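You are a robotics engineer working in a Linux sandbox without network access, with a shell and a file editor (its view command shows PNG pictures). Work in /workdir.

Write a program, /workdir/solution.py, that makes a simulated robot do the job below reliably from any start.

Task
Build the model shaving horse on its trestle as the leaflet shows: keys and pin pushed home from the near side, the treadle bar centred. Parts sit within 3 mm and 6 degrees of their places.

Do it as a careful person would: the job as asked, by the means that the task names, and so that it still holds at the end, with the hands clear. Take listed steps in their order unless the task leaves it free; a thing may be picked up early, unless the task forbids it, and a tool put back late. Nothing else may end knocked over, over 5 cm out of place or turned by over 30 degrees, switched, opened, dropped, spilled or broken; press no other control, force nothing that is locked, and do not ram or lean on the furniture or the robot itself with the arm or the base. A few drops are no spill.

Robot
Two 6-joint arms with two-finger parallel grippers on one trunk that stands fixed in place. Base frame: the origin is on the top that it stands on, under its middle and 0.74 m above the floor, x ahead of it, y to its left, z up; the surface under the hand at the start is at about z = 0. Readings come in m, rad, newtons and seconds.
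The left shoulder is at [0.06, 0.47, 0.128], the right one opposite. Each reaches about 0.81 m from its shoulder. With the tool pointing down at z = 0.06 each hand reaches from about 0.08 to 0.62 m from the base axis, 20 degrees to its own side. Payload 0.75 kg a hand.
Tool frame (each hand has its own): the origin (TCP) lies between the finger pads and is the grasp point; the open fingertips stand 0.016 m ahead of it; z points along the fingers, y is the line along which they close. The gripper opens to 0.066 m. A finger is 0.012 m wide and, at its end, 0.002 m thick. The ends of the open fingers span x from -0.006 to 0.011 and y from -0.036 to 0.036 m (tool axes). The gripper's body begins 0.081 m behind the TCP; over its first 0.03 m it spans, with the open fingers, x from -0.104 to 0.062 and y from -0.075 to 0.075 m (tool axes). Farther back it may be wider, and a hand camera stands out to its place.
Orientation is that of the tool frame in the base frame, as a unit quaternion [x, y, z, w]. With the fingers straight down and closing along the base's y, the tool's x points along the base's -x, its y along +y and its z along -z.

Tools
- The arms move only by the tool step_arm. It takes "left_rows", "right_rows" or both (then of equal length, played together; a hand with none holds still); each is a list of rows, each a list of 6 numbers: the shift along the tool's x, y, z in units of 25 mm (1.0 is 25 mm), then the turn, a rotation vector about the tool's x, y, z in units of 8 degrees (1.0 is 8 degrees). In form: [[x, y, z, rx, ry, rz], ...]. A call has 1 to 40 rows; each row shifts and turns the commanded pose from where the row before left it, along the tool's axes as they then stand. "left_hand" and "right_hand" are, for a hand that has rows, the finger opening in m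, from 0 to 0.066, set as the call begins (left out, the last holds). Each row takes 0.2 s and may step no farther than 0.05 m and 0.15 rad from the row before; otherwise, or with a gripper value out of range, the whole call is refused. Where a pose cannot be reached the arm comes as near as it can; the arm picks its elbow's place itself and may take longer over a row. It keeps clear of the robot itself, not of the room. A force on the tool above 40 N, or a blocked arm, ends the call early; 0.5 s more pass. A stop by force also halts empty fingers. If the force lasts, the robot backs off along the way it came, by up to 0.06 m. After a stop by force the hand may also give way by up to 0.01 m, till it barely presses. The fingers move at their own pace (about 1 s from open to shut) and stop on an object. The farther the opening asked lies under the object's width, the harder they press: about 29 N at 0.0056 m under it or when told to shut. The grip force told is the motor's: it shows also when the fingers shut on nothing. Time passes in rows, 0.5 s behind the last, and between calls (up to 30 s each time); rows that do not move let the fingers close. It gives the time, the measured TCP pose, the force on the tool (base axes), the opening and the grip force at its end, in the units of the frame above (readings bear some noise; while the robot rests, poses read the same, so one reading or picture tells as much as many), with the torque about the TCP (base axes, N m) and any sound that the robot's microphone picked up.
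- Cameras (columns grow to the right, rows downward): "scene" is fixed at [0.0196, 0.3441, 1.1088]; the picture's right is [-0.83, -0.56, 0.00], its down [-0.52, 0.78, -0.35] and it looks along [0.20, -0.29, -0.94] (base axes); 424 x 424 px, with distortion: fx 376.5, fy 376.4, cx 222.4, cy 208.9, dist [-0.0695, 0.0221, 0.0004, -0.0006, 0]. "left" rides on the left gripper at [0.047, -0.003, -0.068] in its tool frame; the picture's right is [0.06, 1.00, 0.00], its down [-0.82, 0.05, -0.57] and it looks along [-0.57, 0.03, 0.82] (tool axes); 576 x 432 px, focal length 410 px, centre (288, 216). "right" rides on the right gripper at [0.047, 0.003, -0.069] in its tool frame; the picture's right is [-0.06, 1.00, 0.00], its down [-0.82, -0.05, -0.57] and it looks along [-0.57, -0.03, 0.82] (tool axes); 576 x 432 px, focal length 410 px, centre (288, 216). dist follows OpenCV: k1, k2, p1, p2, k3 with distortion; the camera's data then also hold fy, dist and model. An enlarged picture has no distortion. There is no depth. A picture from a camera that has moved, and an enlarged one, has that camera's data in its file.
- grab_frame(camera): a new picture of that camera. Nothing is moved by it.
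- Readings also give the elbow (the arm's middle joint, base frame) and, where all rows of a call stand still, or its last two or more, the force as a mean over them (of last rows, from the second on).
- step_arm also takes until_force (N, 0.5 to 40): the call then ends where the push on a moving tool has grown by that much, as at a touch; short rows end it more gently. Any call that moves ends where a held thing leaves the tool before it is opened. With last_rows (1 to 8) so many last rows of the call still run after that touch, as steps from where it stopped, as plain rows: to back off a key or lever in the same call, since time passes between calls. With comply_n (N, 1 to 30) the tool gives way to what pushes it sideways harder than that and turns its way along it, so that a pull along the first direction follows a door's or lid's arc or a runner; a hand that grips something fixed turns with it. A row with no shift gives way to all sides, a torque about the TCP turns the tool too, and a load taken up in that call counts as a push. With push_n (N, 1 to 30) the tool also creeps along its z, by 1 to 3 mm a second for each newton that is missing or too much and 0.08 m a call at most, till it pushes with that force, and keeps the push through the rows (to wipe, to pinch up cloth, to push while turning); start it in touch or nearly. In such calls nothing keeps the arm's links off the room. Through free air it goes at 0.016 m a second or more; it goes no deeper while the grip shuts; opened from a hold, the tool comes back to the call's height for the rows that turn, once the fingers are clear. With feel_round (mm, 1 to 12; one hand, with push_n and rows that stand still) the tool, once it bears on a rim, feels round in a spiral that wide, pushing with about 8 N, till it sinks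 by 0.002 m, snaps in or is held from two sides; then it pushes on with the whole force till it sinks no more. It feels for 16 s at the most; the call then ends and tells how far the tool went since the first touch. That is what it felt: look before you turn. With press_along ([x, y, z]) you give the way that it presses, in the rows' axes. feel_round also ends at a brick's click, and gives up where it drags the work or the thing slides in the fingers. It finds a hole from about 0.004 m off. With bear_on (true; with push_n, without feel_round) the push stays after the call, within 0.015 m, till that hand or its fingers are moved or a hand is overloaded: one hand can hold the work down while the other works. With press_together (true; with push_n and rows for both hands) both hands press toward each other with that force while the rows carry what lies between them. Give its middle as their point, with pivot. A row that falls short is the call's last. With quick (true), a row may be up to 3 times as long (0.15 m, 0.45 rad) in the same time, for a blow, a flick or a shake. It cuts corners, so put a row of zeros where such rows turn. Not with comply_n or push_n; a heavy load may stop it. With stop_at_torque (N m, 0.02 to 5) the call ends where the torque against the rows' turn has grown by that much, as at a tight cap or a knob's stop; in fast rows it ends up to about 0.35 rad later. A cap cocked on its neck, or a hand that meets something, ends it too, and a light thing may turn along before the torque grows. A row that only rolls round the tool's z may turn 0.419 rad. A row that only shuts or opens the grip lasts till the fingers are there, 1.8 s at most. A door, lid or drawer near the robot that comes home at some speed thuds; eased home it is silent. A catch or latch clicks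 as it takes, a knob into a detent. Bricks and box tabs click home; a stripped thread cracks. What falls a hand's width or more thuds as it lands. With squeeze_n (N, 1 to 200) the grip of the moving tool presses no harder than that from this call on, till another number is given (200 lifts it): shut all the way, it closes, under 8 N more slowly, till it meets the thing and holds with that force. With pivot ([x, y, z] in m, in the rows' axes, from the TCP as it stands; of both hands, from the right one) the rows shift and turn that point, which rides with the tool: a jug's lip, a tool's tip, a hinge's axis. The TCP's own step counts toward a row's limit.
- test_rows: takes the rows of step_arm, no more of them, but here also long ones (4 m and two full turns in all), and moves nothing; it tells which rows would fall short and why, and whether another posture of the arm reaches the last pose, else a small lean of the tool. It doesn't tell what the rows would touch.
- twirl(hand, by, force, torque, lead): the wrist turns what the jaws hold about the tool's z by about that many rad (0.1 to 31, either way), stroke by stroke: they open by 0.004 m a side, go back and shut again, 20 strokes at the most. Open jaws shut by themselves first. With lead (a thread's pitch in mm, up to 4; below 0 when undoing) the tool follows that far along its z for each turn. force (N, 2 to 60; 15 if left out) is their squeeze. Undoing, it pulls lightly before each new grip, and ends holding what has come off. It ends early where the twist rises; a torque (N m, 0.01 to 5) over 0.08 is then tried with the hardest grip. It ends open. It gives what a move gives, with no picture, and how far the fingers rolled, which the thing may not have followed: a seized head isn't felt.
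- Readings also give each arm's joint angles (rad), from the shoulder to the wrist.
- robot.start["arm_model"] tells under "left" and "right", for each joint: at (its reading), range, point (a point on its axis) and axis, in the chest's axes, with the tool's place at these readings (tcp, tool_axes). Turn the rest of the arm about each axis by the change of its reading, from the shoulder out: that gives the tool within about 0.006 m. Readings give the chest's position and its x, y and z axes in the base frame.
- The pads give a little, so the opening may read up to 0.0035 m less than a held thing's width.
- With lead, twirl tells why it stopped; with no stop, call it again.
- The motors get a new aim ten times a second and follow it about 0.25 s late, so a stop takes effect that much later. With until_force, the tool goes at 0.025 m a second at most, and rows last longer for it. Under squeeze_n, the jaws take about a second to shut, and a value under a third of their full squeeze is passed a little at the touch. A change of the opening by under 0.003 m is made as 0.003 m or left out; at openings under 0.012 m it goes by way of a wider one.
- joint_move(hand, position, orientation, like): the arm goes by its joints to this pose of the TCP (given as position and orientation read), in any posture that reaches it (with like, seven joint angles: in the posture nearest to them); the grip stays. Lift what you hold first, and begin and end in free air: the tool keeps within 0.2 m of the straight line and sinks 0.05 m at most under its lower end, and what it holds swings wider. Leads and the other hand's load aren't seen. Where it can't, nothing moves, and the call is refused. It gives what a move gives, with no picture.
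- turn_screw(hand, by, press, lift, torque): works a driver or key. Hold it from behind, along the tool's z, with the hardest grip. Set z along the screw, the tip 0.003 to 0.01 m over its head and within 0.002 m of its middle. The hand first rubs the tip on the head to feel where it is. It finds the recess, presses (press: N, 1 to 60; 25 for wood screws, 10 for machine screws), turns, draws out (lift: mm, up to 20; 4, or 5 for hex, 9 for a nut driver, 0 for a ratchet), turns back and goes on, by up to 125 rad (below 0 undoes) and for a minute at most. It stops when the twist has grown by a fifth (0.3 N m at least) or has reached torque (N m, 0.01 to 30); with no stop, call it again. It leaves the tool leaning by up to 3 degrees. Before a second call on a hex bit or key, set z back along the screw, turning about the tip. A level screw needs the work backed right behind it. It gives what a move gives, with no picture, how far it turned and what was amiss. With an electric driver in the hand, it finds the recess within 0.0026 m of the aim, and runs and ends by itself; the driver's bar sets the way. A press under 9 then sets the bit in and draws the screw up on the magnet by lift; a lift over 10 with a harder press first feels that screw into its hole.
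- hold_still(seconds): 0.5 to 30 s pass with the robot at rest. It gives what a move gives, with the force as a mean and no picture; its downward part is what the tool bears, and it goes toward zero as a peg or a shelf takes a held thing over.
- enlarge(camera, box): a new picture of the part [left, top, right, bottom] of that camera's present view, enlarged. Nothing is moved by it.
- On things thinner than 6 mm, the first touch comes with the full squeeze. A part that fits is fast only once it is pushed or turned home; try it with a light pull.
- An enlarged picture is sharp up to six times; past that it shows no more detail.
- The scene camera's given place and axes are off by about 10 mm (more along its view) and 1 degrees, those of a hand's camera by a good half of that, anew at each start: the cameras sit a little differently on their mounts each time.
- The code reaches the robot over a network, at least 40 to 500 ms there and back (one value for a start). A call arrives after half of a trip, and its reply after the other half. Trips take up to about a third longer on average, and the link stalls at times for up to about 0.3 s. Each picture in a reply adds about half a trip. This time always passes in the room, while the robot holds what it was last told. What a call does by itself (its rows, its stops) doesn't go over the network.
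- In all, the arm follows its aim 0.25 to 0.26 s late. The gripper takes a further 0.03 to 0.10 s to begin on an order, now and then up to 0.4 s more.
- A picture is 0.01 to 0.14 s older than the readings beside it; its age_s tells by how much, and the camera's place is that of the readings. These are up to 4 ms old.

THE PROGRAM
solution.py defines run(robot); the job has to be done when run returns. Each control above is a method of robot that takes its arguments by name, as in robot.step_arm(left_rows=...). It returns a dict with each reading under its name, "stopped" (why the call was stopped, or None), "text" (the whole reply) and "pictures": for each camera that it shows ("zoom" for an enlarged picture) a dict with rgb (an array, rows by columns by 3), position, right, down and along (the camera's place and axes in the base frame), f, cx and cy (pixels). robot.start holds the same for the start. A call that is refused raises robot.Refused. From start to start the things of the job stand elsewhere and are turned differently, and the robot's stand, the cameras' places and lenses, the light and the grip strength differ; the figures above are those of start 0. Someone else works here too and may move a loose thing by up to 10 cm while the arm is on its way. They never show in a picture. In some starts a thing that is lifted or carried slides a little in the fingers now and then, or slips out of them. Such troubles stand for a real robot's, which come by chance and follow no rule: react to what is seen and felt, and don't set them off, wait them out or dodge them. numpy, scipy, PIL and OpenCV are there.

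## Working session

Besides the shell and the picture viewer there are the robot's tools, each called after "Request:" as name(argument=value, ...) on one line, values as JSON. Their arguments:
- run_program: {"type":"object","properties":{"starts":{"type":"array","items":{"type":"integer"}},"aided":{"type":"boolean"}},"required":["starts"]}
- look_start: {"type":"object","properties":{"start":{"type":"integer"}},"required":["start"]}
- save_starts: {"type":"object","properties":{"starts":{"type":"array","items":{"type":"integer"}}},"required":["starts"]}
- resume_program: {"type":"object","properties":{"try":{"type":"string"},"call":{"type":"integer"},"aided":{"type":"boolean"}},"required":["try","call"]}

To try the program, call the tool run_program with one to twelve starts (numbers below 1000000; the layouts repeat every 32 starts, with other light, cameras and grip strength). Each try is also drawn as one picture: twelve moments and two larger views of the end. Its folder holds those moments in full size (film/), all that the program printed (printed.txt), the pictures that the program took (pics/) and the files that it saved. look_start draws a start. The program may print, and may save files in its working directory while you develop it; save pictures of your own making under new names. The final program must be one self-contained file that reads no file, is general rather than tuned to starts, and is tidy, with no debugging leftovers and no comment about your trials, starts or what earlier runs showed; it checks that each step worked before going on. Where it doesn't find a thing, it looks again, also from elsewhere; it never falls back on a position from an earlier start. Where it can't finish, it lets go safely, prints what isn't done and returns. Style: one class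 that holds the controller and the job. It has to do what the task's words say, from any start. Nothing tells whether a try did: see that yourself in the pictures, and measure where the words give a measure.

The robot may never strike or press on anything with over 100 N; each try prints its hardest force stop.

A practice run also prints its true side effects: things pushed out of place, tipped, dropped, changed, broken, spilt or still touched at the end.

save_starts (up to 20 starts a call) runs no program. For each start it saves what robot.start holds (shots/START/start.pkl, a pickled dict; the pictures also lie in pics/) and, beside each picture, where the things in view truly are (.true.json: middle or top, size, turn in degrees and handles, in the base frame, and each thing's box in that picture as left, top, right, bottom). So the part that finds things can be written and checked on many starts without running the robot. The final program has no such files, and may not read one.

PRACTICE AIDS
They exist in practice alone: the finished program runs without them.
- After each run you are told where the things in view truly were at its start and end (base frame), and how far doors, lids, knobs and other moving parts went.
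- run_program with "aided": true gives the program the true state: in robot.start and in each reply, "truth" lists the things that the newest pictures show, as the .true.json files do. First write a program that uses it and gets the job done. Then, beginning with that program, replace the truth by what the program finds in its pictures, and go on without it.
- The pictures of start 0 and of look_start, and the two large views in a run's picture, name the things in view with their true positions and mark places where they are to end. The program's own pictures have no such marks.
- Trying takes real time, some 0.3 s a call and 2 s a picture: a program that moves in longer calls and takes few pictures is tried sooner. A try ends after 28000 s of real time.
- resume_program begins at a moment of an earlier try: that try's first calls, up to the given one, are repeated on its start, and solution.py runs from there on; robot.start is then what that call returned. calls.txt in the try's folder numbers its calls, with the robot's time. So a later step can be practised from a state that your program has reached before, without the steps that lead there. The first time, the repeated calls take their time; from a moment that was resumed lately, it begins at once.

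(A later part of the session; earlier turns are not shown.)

```bash
cd /workdir; cat src/a_geometry.py src/b_models.py
```

```text
"""Build the model shaving horse on its trestle.

Every part is found by matching its solid model to the hand cameras' pictures.
A held part and the place it goes to are measured in the same picture, so the
arms' own errors drop out before each fit is made.
"""
import functools
import itertools
from types import SimpleNamespace as Record

import cv2
import numpy as np
from numpy.linalg import inv as inverse
from scipy.linalg import block_diag
from scipy.optimize import least_squares
from scipy.spatial import ConvexHull
from scipy.spatial.distance import cdist
from scipy.spatial.transform import Rotation

MM = 0.001
DEG = np.pi / 180
X, Y, Z = np.eye(3)


# ---------------------------------------------------------------- poses

def pose(position=(0, 0, 0), rotation=np.eye(3)):
    """4 x 4 poses from positions and rotation matrices."""
    result = np.zeros(np.broadcast_shapes(np.shape(position)[:-1], rotation.shape[:-2]) + (4, 4))
    result[..., :3, :3], result[..., :3, 3], result[..., 3, 3] = rotation, position, 1
    return result


def skew(v):
    return np.array([[0, -v[2], v[1]], [v[2], 0, -v[0]], [-v[1], v[0], 0]])


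def turn(vector):
    """The rotation matrix of a rotation vector."""
    return cv2.Rodrigues(np.asarray(vector, float))[0]


def spin(axis, angles):
    """Rotation matrices about one axis."""
    angles, cross = np.asarray(angles)[..., None, None], skew(axis)
    return np.eye(3) + np.sin(angles) * cross + (1 - np.cos(angles)) * (cross @ cross)


def turn_vector(rotation):
    return Rotation.from_matrix(rotation).as_rotvec()


def place(frame, points):
    """Points of a frame in outer axes; a stack of frames gives a stack of point sets."""
    origin = frame[:3, 3] if frame.ndim == 2 else frame[..., None, :3, 3]
    return np.asarray(points, float) @ np.swapaxes(frame[..., :3, :3], -1, -2) + origin


def flat_pose(x, y, yaw, z=0.0):
    return pose((x, y, z), spin(Z, yaw))


def yaw_of(frame):
    return np.arctan2(frame[1, 0], frame[0, 0])


def wrap(angle):
    return (angle + np.pi) % (2 * np.pi) - np.pi


def unit(vectors):
    vectors = np.asarray(vectors, float)
    return vectors / (np.linalg.norm(vectors, axis=-1, keepdims=True) + 1e-12)


def shifted(frame, shift):
    return pose(frame[..., :3, 3] + shift, frame[..., :3, :3])


def gap_between(a, b):
    """Distance and angle between two poses."""
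    twist = twist_between(a, b)
    return np.linalg.norm(twist[..., :3], axis=-1), np.linalg.norm(twist[..., 3:], axis=-1)


def nudged(frame, twist):
    """The pose moved by a shift and a turn about its own origin, both in outer axes."""
    return pose(frame[:3, 3] + twist[:3], turn(twist[3:]) @ frame[:3, :3])


def twist_between(start, end):
    turned = turn_vector(end[..., :3, :3] @ np.swapaxes(start[..., :3, :3], -1, -2))
    return np.concatenate([end[..., :3, 3] - start[..., :3, 3], turned], -1)


def turned(axis, degrees):
    return pose(rotation=spin(axis, np.multiply(degrees, DEG)))


def at(x=0.0, y=0.0, z=0.0):
    """A shift given in mm."""
    return pose(np.array([x, y, z]) * MM)


# ---------------------------------------------------------------- solid models (drawn in mm)

def rectangle(width, depth, x=0.0, y=0.0):
    return np.array([[1, 1], [-1, 1], [-1, -1], [1, -1]]) * [width / 2, depth / 2] + [x, y]


def circle(diameter, x=0.0, y=0.0, corners=16):
    angles = np.arange(corners) * 2 * np.pi / corners
    return np.c_[np.cos(angles), np.sin(angles)] * diameter / 2 + [x, y]


def inset(outline, by):
    """A convex, anticlockwise outline with all its sides moved inward."""
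    along = unit(np.roll(outline, -1, 0) - outline)
    inward = np.c_[-along[:, 1], along[:, 0]]
    before = np.roll(inward, 1, 0)
    return outline + by * (inward + before) / (1 + np.sum(inward * before, 1))[:, None]


def superellipse(width, depth, corners=24):
    rim = circle(2, corners=corners).round(9)
    return np.sign(rim) * np.abs(rim) ** 0.6 * [width / 2, depth / 2]


def loft(sections, stuff=None, axis='z'):
    """A piece through (height, outline) sections; with no stuff it is a hole.

    Along y, outlines are drawn in x and z.
    """
    rings = np.array([np.c_[outline, np.full(len(outline), height)] for height, outline in sections]) * MM
    if axis == 'y':
        rings = rings[:, ::-1][:, :, [0, 2, 1]]
    return Record(rings=rings, stuff=stuff)


def prism(outline, low, high, stuff=None, chamfers=(0, 0), axis='z'):
    """A straight piece with chamfered ends; a hole's chamfers widen it."""
    sections = [(low + chamfers[0], outline), (high - chamfers[1], outline)]
    side = 1 if stuff else -1
    if chamfers[0]:
        sections.insert(0, (low, inset(outline, side * chamfers[0])))
    if chamfers[1]:
        sections.append((high, inset(outline, side * chamfers[1])))
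    return loft(sections, stuff, axis)


def bore(outline, near, far, sink=0.0):
    """A hole along y, countersunk at its near end."""
    return prism(outline, near, far, None, (sink, 0), 'y')


def piece_edges(piece):
    """The edges of a piece, as their two ends and the normals of the two faces beside them."""
    rings = piece.rings
    after = np.roll(rings, -1, 1)
    sides = unit(np.cross(after[1:] - rings[:-1], rings[1:] - after[:-1])) * (1 if piece.stuff else -1)
    caps = [np.broadcast_to(way * unit(np.cross(ring, np.roll(ring, -1, 0)).sum(0)), (1,) + ring.shape)
            for way, ring in ((-1, rings[0]), (1, rings[-1]))]
    faces = np.concatenate([caps[0], sides, caps[1]])
    around = np.stack([rings, after, faces[:-1], faces[1:]], 2)
    lengthwise = np.stack([rings[:-1], rings[1:], sides, np.roll(sides, 1, 1)], 2)
    return np.concatenate([around.reshape(-1, 4, 3), lengthwise.reshape(-1, 4, 3)])


def bounding_planes(points):
    equations = ConvexHull(points).equations
    return equations[np.unique(equations.round(5), axis=0, return_index=True)[1]]


def solid(*pieces, spacing=0.6 * MM, steps=1):
    """A model made of convex pieces and holes, with samples along its edges and boxes that cover it in steps."""
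    edges = np.concatenate([piece_edges(piece) for piece in pieces])
    counts = np.maximum(1, np.linalg.norm(edges[:, 1] - edges[:, 0], axis=1) // spacing).astype(int)
    share = np.concatenate([(np.arange(n) + 0.5) / n for n in counts])[:, None]
    edges = np.repeat(edges, counts, 0)
    cells, signs = [], []
    for piece in pieces:
        spans = [piece.rings] if piece.stuff else [piece.rings[i:i + 2] for i in range(len(piece.rings) - 1)]
        cells += [bounding_planes(span.reshape(-1, 3)) for span in spans]
        signs += [1.0 if piece.stuff else -1.0] * len(spans)
    corners = np.concatenate([piece.rings.reshape(-1, 3) for piece in pieces if piece.stuff])
    middle = (corners.min(0) + corners.max(0)) / 2
    layers = [piece.rings for piece in pieces if piece.stuff] if steps == 1 else [
        np.linspace(*piece.rings, steps + 1)[k:k + 2] for piece in pieces for k in range(steps)]
    bounds = np.array([[rings.min((0, 1)), rings.max((0, 1))] for rings in layers])
    return Record(pieces=pieces, corners=corners, middle=middle, spacing=spacing, bounds=bounds,
                  stuffs=sorted({piece.stuff for piece in pieces} - {None}),
                  radius=np.linalg.norm(corners - middle, axis=1).max(),
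                  points=edges[:, 0] + share * (edges[:, 1] - edges[:, 0]),
                  tangents=unit(edges[:, 1] - edges[:, 0]), normals=edges[:, 2:],
                  sharp=np.sum(edges[:, 2] * edges[:, 3], 1) < np.cos(35 * DEG),
                  rank=np.arange(len(edges)) * 0.6180339887 % 1,
                  planes=np.concatenate(cells), signs=np.array(signs),
                  starts=np.cumsum([0] + [len(cell) for cell in cells[:-1]]))


def thickness(model, frame, eye, points):
    """How much of a model's material lies between the eye and each point."""
    back = inverse(frame)
    eye = place(back, eye)
    rays = place(back, points) - eye
    lengths = np.linalg.norm(rays, axis=1)
    rays = rays / lengths[:, None]
    near = np.linalg.norm(np.cross(rays, model.middle - eye), axis=1) < model.radius
    result = np.zeros(len(points))
    if near.any():
        slope = (rays[near] @ model.planes[:, :3].T).astype(np.float32)
        slope[slope == 0] = 1e-12
        reach = -(model.planes[:, :3] @ eye + model.planes[:, 3]).astype(np.float32) / slope
        enter = np.maximum.reduceat(np.where(slope < 0, reach, 0), model.starts, 1)
        leave = np.minimum.reduceat(np.where(slope > 0, reach, 9), model.starts, 1)
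        chords = np.minimum(leave, lengths[near, None]) - np.maximum(enter, 0)
        result[near] = np.maximum(chords, 0) @ model.signs
    return result


def covering_balls(model):
    """Balls (x, y, z and radius) that together hold a model."""
    balls = []
    for low, high in model.bounds:
        counts = np.ceil((high - low) / np.clip((high - low).min(), 8 * MM, 0.12 * model.radius + 8 * MM) - 0.01)
        cell = (high - low) / counts
        balls += [[*low + (np.array(index) + 0.5) * cell, np.linalg.norm(cell) / 2] for index in np.ndindex(*counts.astype(int))]
    return np.array(balls)


# ---------------------------------------------------------------- the kit

KEY_HOLE = (8.6, 12)


@functools.lru_cache(16)
def fingers(gap):
    """Both fingers at an opening, in the tool frame, with the middle of their ends on its z."""
    half = gap / MM / 2
    return solid(*[loft([(-45, rectangle(40.6, 19.5, -0.9, side * (half + 12.8))),
                         (16, rectangle(10, 1.4, 0, side * (half + 0.7)))], 'dark') for side in (-1, 1)])


def tenon(low, high, key_height, stuff):
    """A tenon with a bevelled top and the hole for its key."""
    shaft = rectangle(17.9, 14)
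    return (loft([(low, shaft), (high - 2, shaft), (high, rectangle(14.2, 14))], stuff),
            bore(rectangle(*KEY_HOLE, 0, key_height), -7, 7, 0.9))


def kind(name, *pieces, lies=(), same=(), alike=(), mark=None, tip=(0, 0, 0), grips=(), holds=(), floor=0.0, **options):
    """A kind of thing.

    lies: turns that lay it down in the ways it can rest; same: turns that leave it unchanged;
    alike: turns that nearly do; mark: a point, and an axis to view it along, that tells those apart;
    tip: the point that meets its hole or peg; grips: point, closing axis, width and cost of each place to take it;
    holds and floor: the names of the things that may rest on it, and at what height.
    """
    model = solid(*pieces, **options)
    rests = []
    for lying in lies or [np.eye(4)]:
        corners = place(lying, model.corners)
        rests.append(shifted(lying, -np.r_[place(lying, model.middle)[:2], corners[:, 2].min()]))
    return Record(name=name, model=model, stuff=pieces[0].stuff, rests=rests, same=np.array([np.eye(4), *same]),
                  alike=[np.eye(4), *alike], mark=mark, tip=np.multiply(tip, MM), grips=grips, holds=holds, floor=floor * MM,
                  balls=covering_balls(model) if grips else None)


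UPRIGHT, HALF_TURN = np.eye(4), turned(Z, 180)
ROLLS = turned(Y, np.arange(15, 360, 15))
ON_A_SIDE = [turned(Y, 90), turned(X, 90)]
KEY_SLOPE = turned(X, -5)

TRESTLE = kind(
    'trestle', prism(rectangle(409, 129.5), 1, 16.7, 'walnut'),
    *[loft([(16.7, circle(11.6, a * 184.7, b * 44.7)), (85.5, circle(14.2, a * 161.3, b * 17.2))], 'maple')
      for a in (-1, 1) for b in (-1, 1)],
    prism(rectangle(376, 48.2, -2.6), 85.5, 106.8, 'maple'),
    *[prism(rectangle(length, 14.5, x), 85.5, 106.8) for x, length in ((-155, 18.6), (-95, 18.6), (-27.8, 42))],
    *[prism(circle(7.7, x), 106.8, 128.2, 'walnut', (0, 1.4)) for x in (116, 144)], alike=[HALF_TURN], spacing=1.0 * MM)
LEAFLET = kind('leaflet', loft([(0, rectangle(420, 193)), (265, rectangle(420, 3, 0, 56))], 'paper'),
               spacing=2.0 * MM, steps=8)
BLOCK = kind('slotted block', prism(rectangle(180, 70), 0, 24, 'walnut', (0, 1.5)),
             *[prism(rectangle(length, 15.5, x), 8, 24) for x, length in ((-60, 19.5), (0, 19.5), (60, 27.5))],
             alike=[HALF_TURN], holds=['lever'], floor=8, spacing=1.0 * MM)
PIN_REST = kind('pin rest', *[prism(rectangle(200, 8, 0, y), 0, 12, 'maple') for y in (-16, 16)],
                *[prism(rectangle(8, 24, x), 0, 8, 'maple') for x in (-94, 94)],
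                holds=['pin', 'treadle bar', 'key'], floor=11, spacing=1.0 * MM)
RISER = kind(
    'riser', prism(rectangle(17.9, 14.1), 0, 16, 'cherry'), prism(rectangle(29.9, 41.9), 16, 45.6, 'cherry'),
    *tenon(45.6, 90, 71.4, 'cherry'), lies=[UPRIGHT, *ON_A_SIDE], alike=[HALF_TURN], mark=((0, 0, 71.4), Y),
    grips=[((0, 0, 78), Y, 14, 0), ((0, 0, 78), X, 18, 0), ((0, 0, 35), X, 30, 0.1), ((0, 0, 35), Y, 42, 0.1)])
BRIDGE = kind(
    'bridge', prism(rectangle(219.4, 43.6), 0.5, 19.7, 'maple'),
    *[prism(rectangle(length, 14.4, x), 0.5, 19.7) for x, length in ((-85, 18.5), (-25, 18.5), (35, 31))],
    bore(circle(8.4, 35, 10), -21.8, -7.2, 1.4), bore(circle(8.4, 35, 10), 7.2, 21.8),
    lies=[UPRIGHT, turned(X, 90)], alike=[HALF_TURN], tip=(-55, 0, 0),
    grips=[((-45, 0, 10), Y, 44, 0), ((-20, 0, 10), Y, 44, 0.8), ((0, 0, 10), Y, 44, 1.5)])
LEVER = kind(
    'lever', loft([(0, rectangle(15.5, 14)), (4, rectangle(25.3, 14)), (149, rectangle(25.3, 14))], 'maple'),
    *tenon(149, 195, 176.3, 'maple'), bore(circle(8.4, 0, 128), -7, 7, 1.4), bore(circle(9.3, 0, 25.2), -7, 7, 1.4),
    lies=[UPRIGHT, *ON_A_SIDE], alike=[HALF_TURN], mark=((0, 0, 176.3), Y),
    grips=[((0, 0, 172), Y, 14, 0), ((0, 0, 172), X, 18, 0.2)])
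HEAD = kind(
    'head', prism(np.array([(33, 14), (17, 24), (-33, 24), (-33, -24), (17, -24), (33, -14)]), 0, 22, 'walnut', (2, 2)),
    prism(rectangle(18.6, 14.4, -13.2), 0, 22), alike=[HALF_TURN], tip=(-13, 0, 0), grips=[((-4, 0, 11), Y, 48, 0)])
SEAT = kind('seat', prism(superellipse(58, 92), 0, 14, 'cherry', (2, 2)),
            *[prism(circle(8.4, x), 0, 14) for x in (-14, 14)], same=[HALF_TURN], grips=[((0, 0, 7), X, 58, 0)])
PAD = kind('pad', prism(superellipse(54, 84), 0, 15, 'leather', (3.5, 3.5)),
           same=[HALF_TURN], grips=[((0, 0, 7.5), X, 54, 0)])
KEY = kind('key', loft([(-28, rectangle(7.9, 14.6)), (28, rectangle(7.9, 4.8))], 'walnut', 'y'),
           lies=[KEY_SLOPE, turned(Y, 90)], same=[turned(Y, 180)], alike=[HALF_TURN @ turned(X, 10)],
           mark=((0, 0, 0), X), tip=(0, 28, 0),
           grips=[((0, -22, 0), X, 8, 0), ((0, -14, 0), X, 8, 0.5), ((0, -20, 0), Z, 13, 0.8)])
PIN = kind('pin', prism(circle(14), -36.5, -19.5, 'brass', (1.6, 0), 'y'),
           loft([(-19.5, circle(7.9)), (30.2, circle(7.9)), (36.5, circle(3.4))], 'brass', 'y'),
           same=ROLLS, alike=[HALF_TURN], tip=(0, 36, 0), grips=[((0, -30, 0), X, 14, 0), ((0, -8, 0), X, 8, 0.5)])
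BAR = kind('treadle bar', prism(circle(8.9), -60, 60, 'walnut', (1.5, 1.5), 'y'),
           same=[*ROLLS, HALF_TURN, *(HALF_TURN @ ROLLS)], grips=[((0, y, 0), X, 9, 0) for y in (-54, -20, 20, 54)])
KIT = (TRESTLE, LEAFLET, BRIDGE, BLOCK, PIN_REST, LEVER, SEAT, HEAD, PAD, RISER, RISER, BAR, PIN, KEY, KEY, KEY)


def step(kind, on, seat, way, gates, borne, watched, rise=0.0, pauses=(), home=1.2, play=(0.4, 0.3, 0.3, 0.4, 0.4, 0.4)):
    """A step of the leaflet: a part goes to its seat on an earlier step's part (0 is the trestle), along a way.

    Depths are distances from the seat. The part meets a new hole at each of the gates, stays up by itself from the
    depth borne on, is looked at where its tip is at the depth watched, may be taken anew at the pauses, and is in its
    place from the depth home on. It enters higher by the rise, and sits with a play in mm and degrees.
    """
    return Record(kind=kind, on=on, seat=seat, way=way, level=way[2] == 0, gates=np.multiply(gates, MM), borne=borne * MM,
                  watched=watched * MM, rise=rise * MM, ends=np.multiply([0, *pauses], MM), home=home * MM,
                  play=np.multiply(play, np.repeat([MM, DEG], 3)))


def key_step(on, height):
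    return step(KEY, on, at(0, 1, height) @ KEY_SLOPE, Y, [36], 16, 36, rise=2.5, home=1.3, play=(0.4, 1.5, 0.5, 1, 2, 1.5))


LEAFLET_STEPS = (
    *[step(RISER, 0, at(x, 0, 90.8), -Z, [16], 8, 25) for x in (-155, -95)],
    step(BRIDGE, 0, at(-70, 0, 136.4), -Z, [44.2], 34, 25, play=(0.5, 0.3, 0.6, 0.4, 1, 0.3)),
    key_step(1, 70.3), key_step(2, 70.3),
    step(LEVER, 0, at(-34.6, 0, 18.2), -Z, [138, 88.6], 120, 114, play=(1.5, 0.3, 0.7, 0.3, 1, 0.6)),
    step(PIN, 3, at(35, -3.6, 10), Y, [54.7], 30, 55, pauses=(12, 26), play=(0.3, 1, 0.3, 0.5, 0, 0.5)),
    step(BAR, 6, at(0, 0, 25.2), Y, [67], 46, 7, pauses=(10, 20, 31, 41), play=(0.3, 1.5, 0.4, 2, 0, 2)),
    step(HEAD, 6, at(13.2, 0, 149), -Z, [46], 36, 30, play=(0.4, 0.3, 0.4, 0.7, 1, 1)), key_step(6, 175.3),
    step(SEAT, 0, at(130, 0, 106.8), -Z, [21.5], 14, 15), step(PAD, 0, at(130, 0, 120.8), -Z, [7.5], 4, 8))
```

```bash
cd /workdir; cat src/j_work.py
```

```text
    # ------------------------------------------------------------ handling parts

    def holds(self, arm):
        """Whether a hand still has its part; if not, the part counts as lost below it."""
        if arm.load and arm.gap < 0.4 * arm.width:
            arm.load.frame, arm.load.state = self.tool(arm) @ arm.grip, 'lost'
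            arm.load = None
            self.set_fingers(arm, opening_for(arm.width))
        return bool(arm.load)

    def sight(self, arm, thing):
        """Measure a part against the hand that comes for it; tells whether it is where it was."""
        view, before = self.look(arm), thing.frame
        if thing.state == 'started':
            return self.fit_camera(view, thing)
        result = self.locate(thing, view, thing.frame)
        if result.there:
            thing.frame, arm.fix = result.frames[0], result.fix @ arm.fix
        else:
            thing.state = 'lost'
        return result.there and gap_between(before, thing.frame)[0] < 12 * MM

    def reach_for(self, arm, thing, anchor, tool, opening):
        """Bring open fingers round a part, to a pose in the frame of an anchor; tells whether they are there."""
        self.park(self.other(arm))
        if not (self.travel(arm, joints_for(arm.chain, anchor.frame @ tool @ RETREAT), opening) and self.sight(arm, thing)):
            return False
        way = (anchor.frame @ tool)[:3, 2]
        if (self.settle(arm, anchor.frame @ tool @ at(z=-25), way, 1.8 * MM) and self.glide(arm, anchor.frame @ tool @ at(z=-5))
                and self.sight(arm, thing) and self.settle(arm, anchor.frame @ tool, way)):
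            return True
        self.withdraw(arm)
        return False

    def pick(self, arm, thing, grip):
        """Take a part with a grip, and lift it if it is loose; tells whether it is then in the hand."""
        tool, arm.width = grip.tools[0], grip.widths[0]
        if not self.reach_for(arm, thing, thing, tool, opening_for(arm.width)):
            return False
        if not (self.squeeze(arm) and -5 * MM < arm.gap - arm.width < 4 * MM):
            self.set_fingers(arm, opening_for(arm.width))
            self.withdraw(arm)
            return False
        arm.grip = inverse(self.tool(arm)) @ thing.frame
        arm.grip = shifted(arm.grip, -place(arm.grip, tool[:3, 3])[1] * Y)
        arm.load, arm.grip_share, loose, thing.state = thing, 0.7, thing.state == 'loose', 'held'
        if loose:
            self.glide(arm, shifted(self.tool(arm), LIFT))
        if self.holds(arm):
            self.fit_grip(arm, self.look(arm))
        return self.holds(arm)

    def withdraw(self, arm):
        self.relax(arm)
        self.glide(arm, self.tool(arm) @ RETREAT)

    def release(self, arm, state):
        """Let go of a part that is borne by something, and draw the hand back."""
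        self.relax(arm)
        arm.load.frame, arm.load.state = self.tool(arm) @ arm.grip, state
        arm.load = None
        self.set_fingers(arm, opening_for(arm.width))
        self.withdraw(arm)

    def put_down(self, arm, legs=()):
        """Lay a held part on the table, if possible where one of the legs can take it up."""
        thing = arm.load
        held = (arm, grip_set([inverse(arm.grip)], [arm.width], [0.0]))
        self.park(self.other(arm))
        for height in np.multiply([0, 0, 4, 8, 15, 30], MM):
            spots, grips = self.free_spots(thing, height), grips_on(thing.kind.name)
            for choices in ([[leg] for leg in legs], [[(each, grips)] for each in self.arms], [[]]):
                cost, spot, _ = min([(np.inf, None, None)] + [self.best_spot(thing, spots, [held, *more]) for more in choices],
                                    key=lambda result: result[0])
                if np.isfinite(cost):
                    break
            if spot is not None and self.travel(arm, joints_for(arm.chain, shifted(spot, LIFT) @ inverse(arm.grip))):
                if self.holds(arm):
                    self.fit_grip(arm, self.look(arm))
                    self.settle(arm, shifted(spot, 10 * MM * Z) @ inverse(arm.grip), -Z, 2.5 * MM)
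                    self.glide(arm, shifted(spot, -4 * MM * Z) @ inverse(arm.grip), 3 * MM)
                if self.holds(arm):
                    self.release(arm, 'loose')
                    thing.frame = pose(np.r_[thing.frame[:2, 3], spot[2, 3] - height], spot[:3, :3])
            if not self.holds(arm):
                return

    # ------------------------------------------------------------ fitting parts

    def on_way(self, stroke, depth, rise=1.0):
        """The pose that a stroke's part should have at a depth."""
        step = stroke.step
        rise = rise * step.rise * np.clip(depth / step.gates[0], 0, 1) * Z
        return shifted(self.homes(step)[stroke.home], self.way_out(step, stroke.side) * depth + rise)

    def depth_of(self, stroke, frame):
        tip = stroke.step.kind.tip
        return (place(frame, tip) - place(self.on_way(stroke, 0), tip)) @ self.way_out(stroke.step, stroke.side)

    def progress(self, thing):
        """A part's depth, and how far its tip and its bearing are off its way."""
        depth, tip = self.depth_of(thing.stroke, thing.frame), thing.kind.tip
        wanted = self.on_way(thing.stroke, depth)
        return depth, np.linalg.norm(place(thing.frame, tip) - place(wanted, tip)), gap_between(thing.frame, wanted)[1]

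    def line_up(self, arm):
        """Bring the free arm to watch, and the held part before its hole; gives the point watched, or None."""
        thing, stroke, step = arm.load, arm.load.stroke, arm.load.stroke.step
        focus = place(self.homes(step)[0], thing.kind.tip) + self.way_out(step, stroke.side) * step.watched
        if thing.depth == np.inf:
            first = [shifted(self.on_way(stroke, step.gates[0] + STANDOFF), HEADROOM), self.on_way(stroke, step.gates[0] + HOVER)]
            self.park(arm)
        else:
            first = [self.on_way(stroke, thing.depth)] * 2
        ready = (self.look_on(arm, thing, focus, np.array([*first, self.on_way(stroke, stroke.end)]))
                 and self.fit_camera(self.look(self.other(arm), focus, WINDOW))
                 and (thing.depth < np.inf or self.travel(arm, joints_for(arm.chain, first[0] @ inverse(arm.grip)))))
        return focus if ready else None

    def insert(self, arm, focus):
        """Work the held part along its way to its stroke's end, measuring it after each move; tells whether it got there."""
        thing, stroke, step = arm.load, arm.load.stroke, arm.load.stroke.step
        way = -self.way_out(step, stroke.side)
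        probe, stride, beyond = np.multiply((5, 9, 1.5) if step.level else (7, 15, 4), MM)
        seated = stroke.end == 0 and thing.kind is not BAR and thing.kind is not KEY
        within = step.home if seated else (0.8 if thing.kind is BAR and not stroke.end else 3) * MM
        tolerance, stalls, start, goal = 0.7 * MM, 0, np.inf, np.inf

        def tool_for(depth):
            return self.on_way(stroke, depth) @ inverse(arm.grip)

        for _ in range(50):
            if stalls > 5 or not (self.holds(arm) and self.measure(thing, self.both_views(arm, focus))):
                return False
            depth, astray, askew = self.progress(thing)
            if (goal < 0 and depth < within) if seated else abs(depth - stroke.end) < within:
                return True
            stalled = goal < np.inf and depth > max(goal, stroke.end) + 0.6 * np.clip(start - goal, 0, 8 * MM)
            thing.depth, stalls, start, goal = depth, stalls + stalled, depth, np.inf
            gate = step.gates[depth > step.gates - (3 if stalled else 2) * MM].max(initial=-np.inf)
            if depth > gate + 25 * MM > 0:
                going = self.glide(arm, tool_for(max(gate + 12 * MM, depth - 30 * MM)))
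            elif gate > 0 and (stalled or depth > gate + 2 * HOVER or astray + 0.02 * askew > tolerance):
                tolerance, going = tolerance + 0.07 * MM, True
                if abs(depth - gate - HOVER) > HOVER:
                    going = self.settle(arm, tool_for(gate + 3 * HOVER), way, 2 * MM)
                going = going and self.settle(arm, tool_for(gate + HOVER), way, 0.9 * MM)
            elif gate > 0:
                tolerance, goal = 0.7 * MM, gate - probe
                going = self.glide(arm, shifted(self.tool(arm), way * (depth - goal)), 3 * MM)
            elif stalled or depth < stroke.end:
                going = self.approach(arm, tool_for(max(depth + 1 * MM, stroke.end)), way, False)
            else:
                goal = max(depth - stride * np.clip(2 - astray / HOVER, 0.35, 1),
                           -beyond * (1 + stalls / 2) if seated else stroke.end + 1 * MM * (thing.kind is KEY))
                going = self.glide(arm, tool_for(goal), 3 * MM)
            stalls += 2 * (not going)
        return False

    def carry_out(self, arm):
        """Insert the held part, let it go and measure it; if it will not go in, lay it down again."""
        thing, stroke, step = arm.load, arm.load.stroke, arm.load.stroke.step
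        for _ in range(2):
            focus = self.line_up(arm)
            arrived = focus is not None and self.insert(arm, focus)
            if not self.holds(arm):
                return
            thing.frame, thing.failures = self.tool(arm) @ arm.grip, thing.failures + (not arrived)
            thing.depth, astray, _ = self.progress(thing)
            if arrived or (astray < 20 * MM and thing.depth < step.borne):
                self.release(arm, 'started')
                return self.check(thing, self.both_views(arm, place(thing.frame, thing.kind.tip)), thing.kind is not KEY)
            if astray < 20 * MM and thing.depth < step.gates[0] + 2 * HOVER:
                self.glide(arm, shifted(self.tool(arm), self.way_out(step, stroke.side) * (step.gates[0] + 3 * HOVER - thing.depth)))
            thing.depth = np.inf
        self.put_down(arm)

    def pinch(self, key):
        """Press a key home with one finger on its head and one behind its tenon; tells whether there is room for that."""
        tenon = self.parts[key.stroke.step.on]
        middle = pose((0, -10 * MM, key.stroke.step.seat[2, 3] + 5.6 * MM))
        tools = [middle @ turned(Y, lean) @ pose(rotation=hand_axes(heading)) @ pose(-FINGER_TIP * Z)
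                 for lean in np.arange(-24, 25, 4) for heading in (0, np.pi)]
        grips = grip_set(tools, [WIDE_OPEN] * len(tools), np.zeros(len(tools)))
        costs = np.array([self.grip_costs(arm, key, grips, tenon.frame[None], np.zeros(3))[0] for arm in self.arms])
        hand, best = np.unravel_index(self.cheapest(costs.ravel(), key), costs.shape)
        if not np.isfinite(costs.min()):
            return False
        arm = self.arms[hand]
        if self.reach_for(arm, key, tenon, tools[best], WIDE_OPEN):
            self.set_fingers(arm, PINCH_GAP - min(key.pinches, 3) * MM)
            key.depth, key.pinches = np.clip(arm.gap - PINCH_GAP - 1 * MM, 0, key.depth), key.pinches + 1
            self.set_fingers(arm, arm.gap + 20 * MM)
            self.withdraw(arm)
            self.check(key, [self.look(arm)])
        key.failures += key.state != 'built'
        key.pinches *= key.state != 'built'
        return True

    def check(self, part, views, finished=True):
        """See how a part that was let go sits, and count it as built if it is in its place."""
        if not ((views and self.measure(part, views)) or self.examine(part)):
            part.state = 'lost'
            return
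        step, (depth, astray, askew) = part.stroke.step, self.progress(part)
        if finished and abs(depth) < step.home + 0.5 * MM and astray < 1.8 * MM + 2 * step.play[0] and askew < 5 * DEG:
            part.state = 'built'

    # ------------------------------------------------------------ the job

    def advance(self, number):
        """Make one attempt at a step: take a part, and put it in or lay it down better."""
        step, thing = LEAFLET_STEPS[number - 1], self.parts[number]
        if thing and thing.state == 'started':
            if thing.kind is KEY and thing.depth < 11 * MM and self.pinch(thing):
                return
            plan = self.plan_onward(thing, step)
        else:
            parts = [thing for thing in self.things if thing.kind is step.kind and thing.state in ('loose', 'lost')]
            for thing in parts:
                if thing.state == 'lost':
                    self.search(thing)
            known = [thing for thing in parts if thing.frame is not None] or [thing for thing in parts[:1] if self.search(thing)]
            if not known:
                return
            strokes = self.first_strokes(known[0], step)
            thing = known[0] if len(known) == 1 else min(known, key=lambda each: self.plan(each, strokes).cost + 3 * each.failures)
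            self.parts[number], thing.depth = thing, np.inf
            if not self.inspect(thing):
                thing.state = 'lost'
                return
            plan = self.plan(thing, strokes)
        if not (np.isfinite(plan.cost) and self.pick(plan.arm, thing, plan.grip)):
            thing.failures += 1
            if thing.state == 'started':
                self.check(thing, None)
        elif plan.stroke:
            thing.stroke = plan.stroke
            self.carry_out(plan.arm)
        else:
            self.put_down(plan.arm, self.finishing_legs(thing, strokes))

    def in_place(self, number):
        return self.parts[number] is not None and self.parts[number].state == 'built'

    def build(self, number):
        """Do one step of the leaflet; tells whether its part is in place."""
        for _ in range(12):
            if self.in_place(number) or any(arm.load for arm in self.arms):
                break
            troubles = sum(thing.failures for thing in self.things)
            self.advance(number)
            if sum(thing.failures for thing in self.things) > troubles:
                self.find_trestle()
        return self.in_place(number)

    def review(self):
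        """Measure again all that later work may have shaken loose; tells whether it is still in place."""
        for part in self.built[1:]:
            if any(part.kind is kind for kind in (KEY, PIN, BAR, PAD)):
                part.state = 'started'
                self.check(part, None)
        return len(self.built) == len(self.parts)

    def run(self):
        numbers = range(1, len(self.parts))
        for _ in range(4 * self.explore()):
            if not all(self.build(number) for number in numbers) or self.review():
                break
        for arm in self.arms:
            if arm.load:
                self.put_down(arm)
            self.park(arm)
        missing = [LEAFLET_STEPS[number - 1].kind.name for number in numbers if not self.in_place(number)]
        print('Not in place: ' + ', '.join(missing) + '.' if missing else 'The shaving horse is built.')


def run(robot):
    HorseBuilder(robot).run()
```

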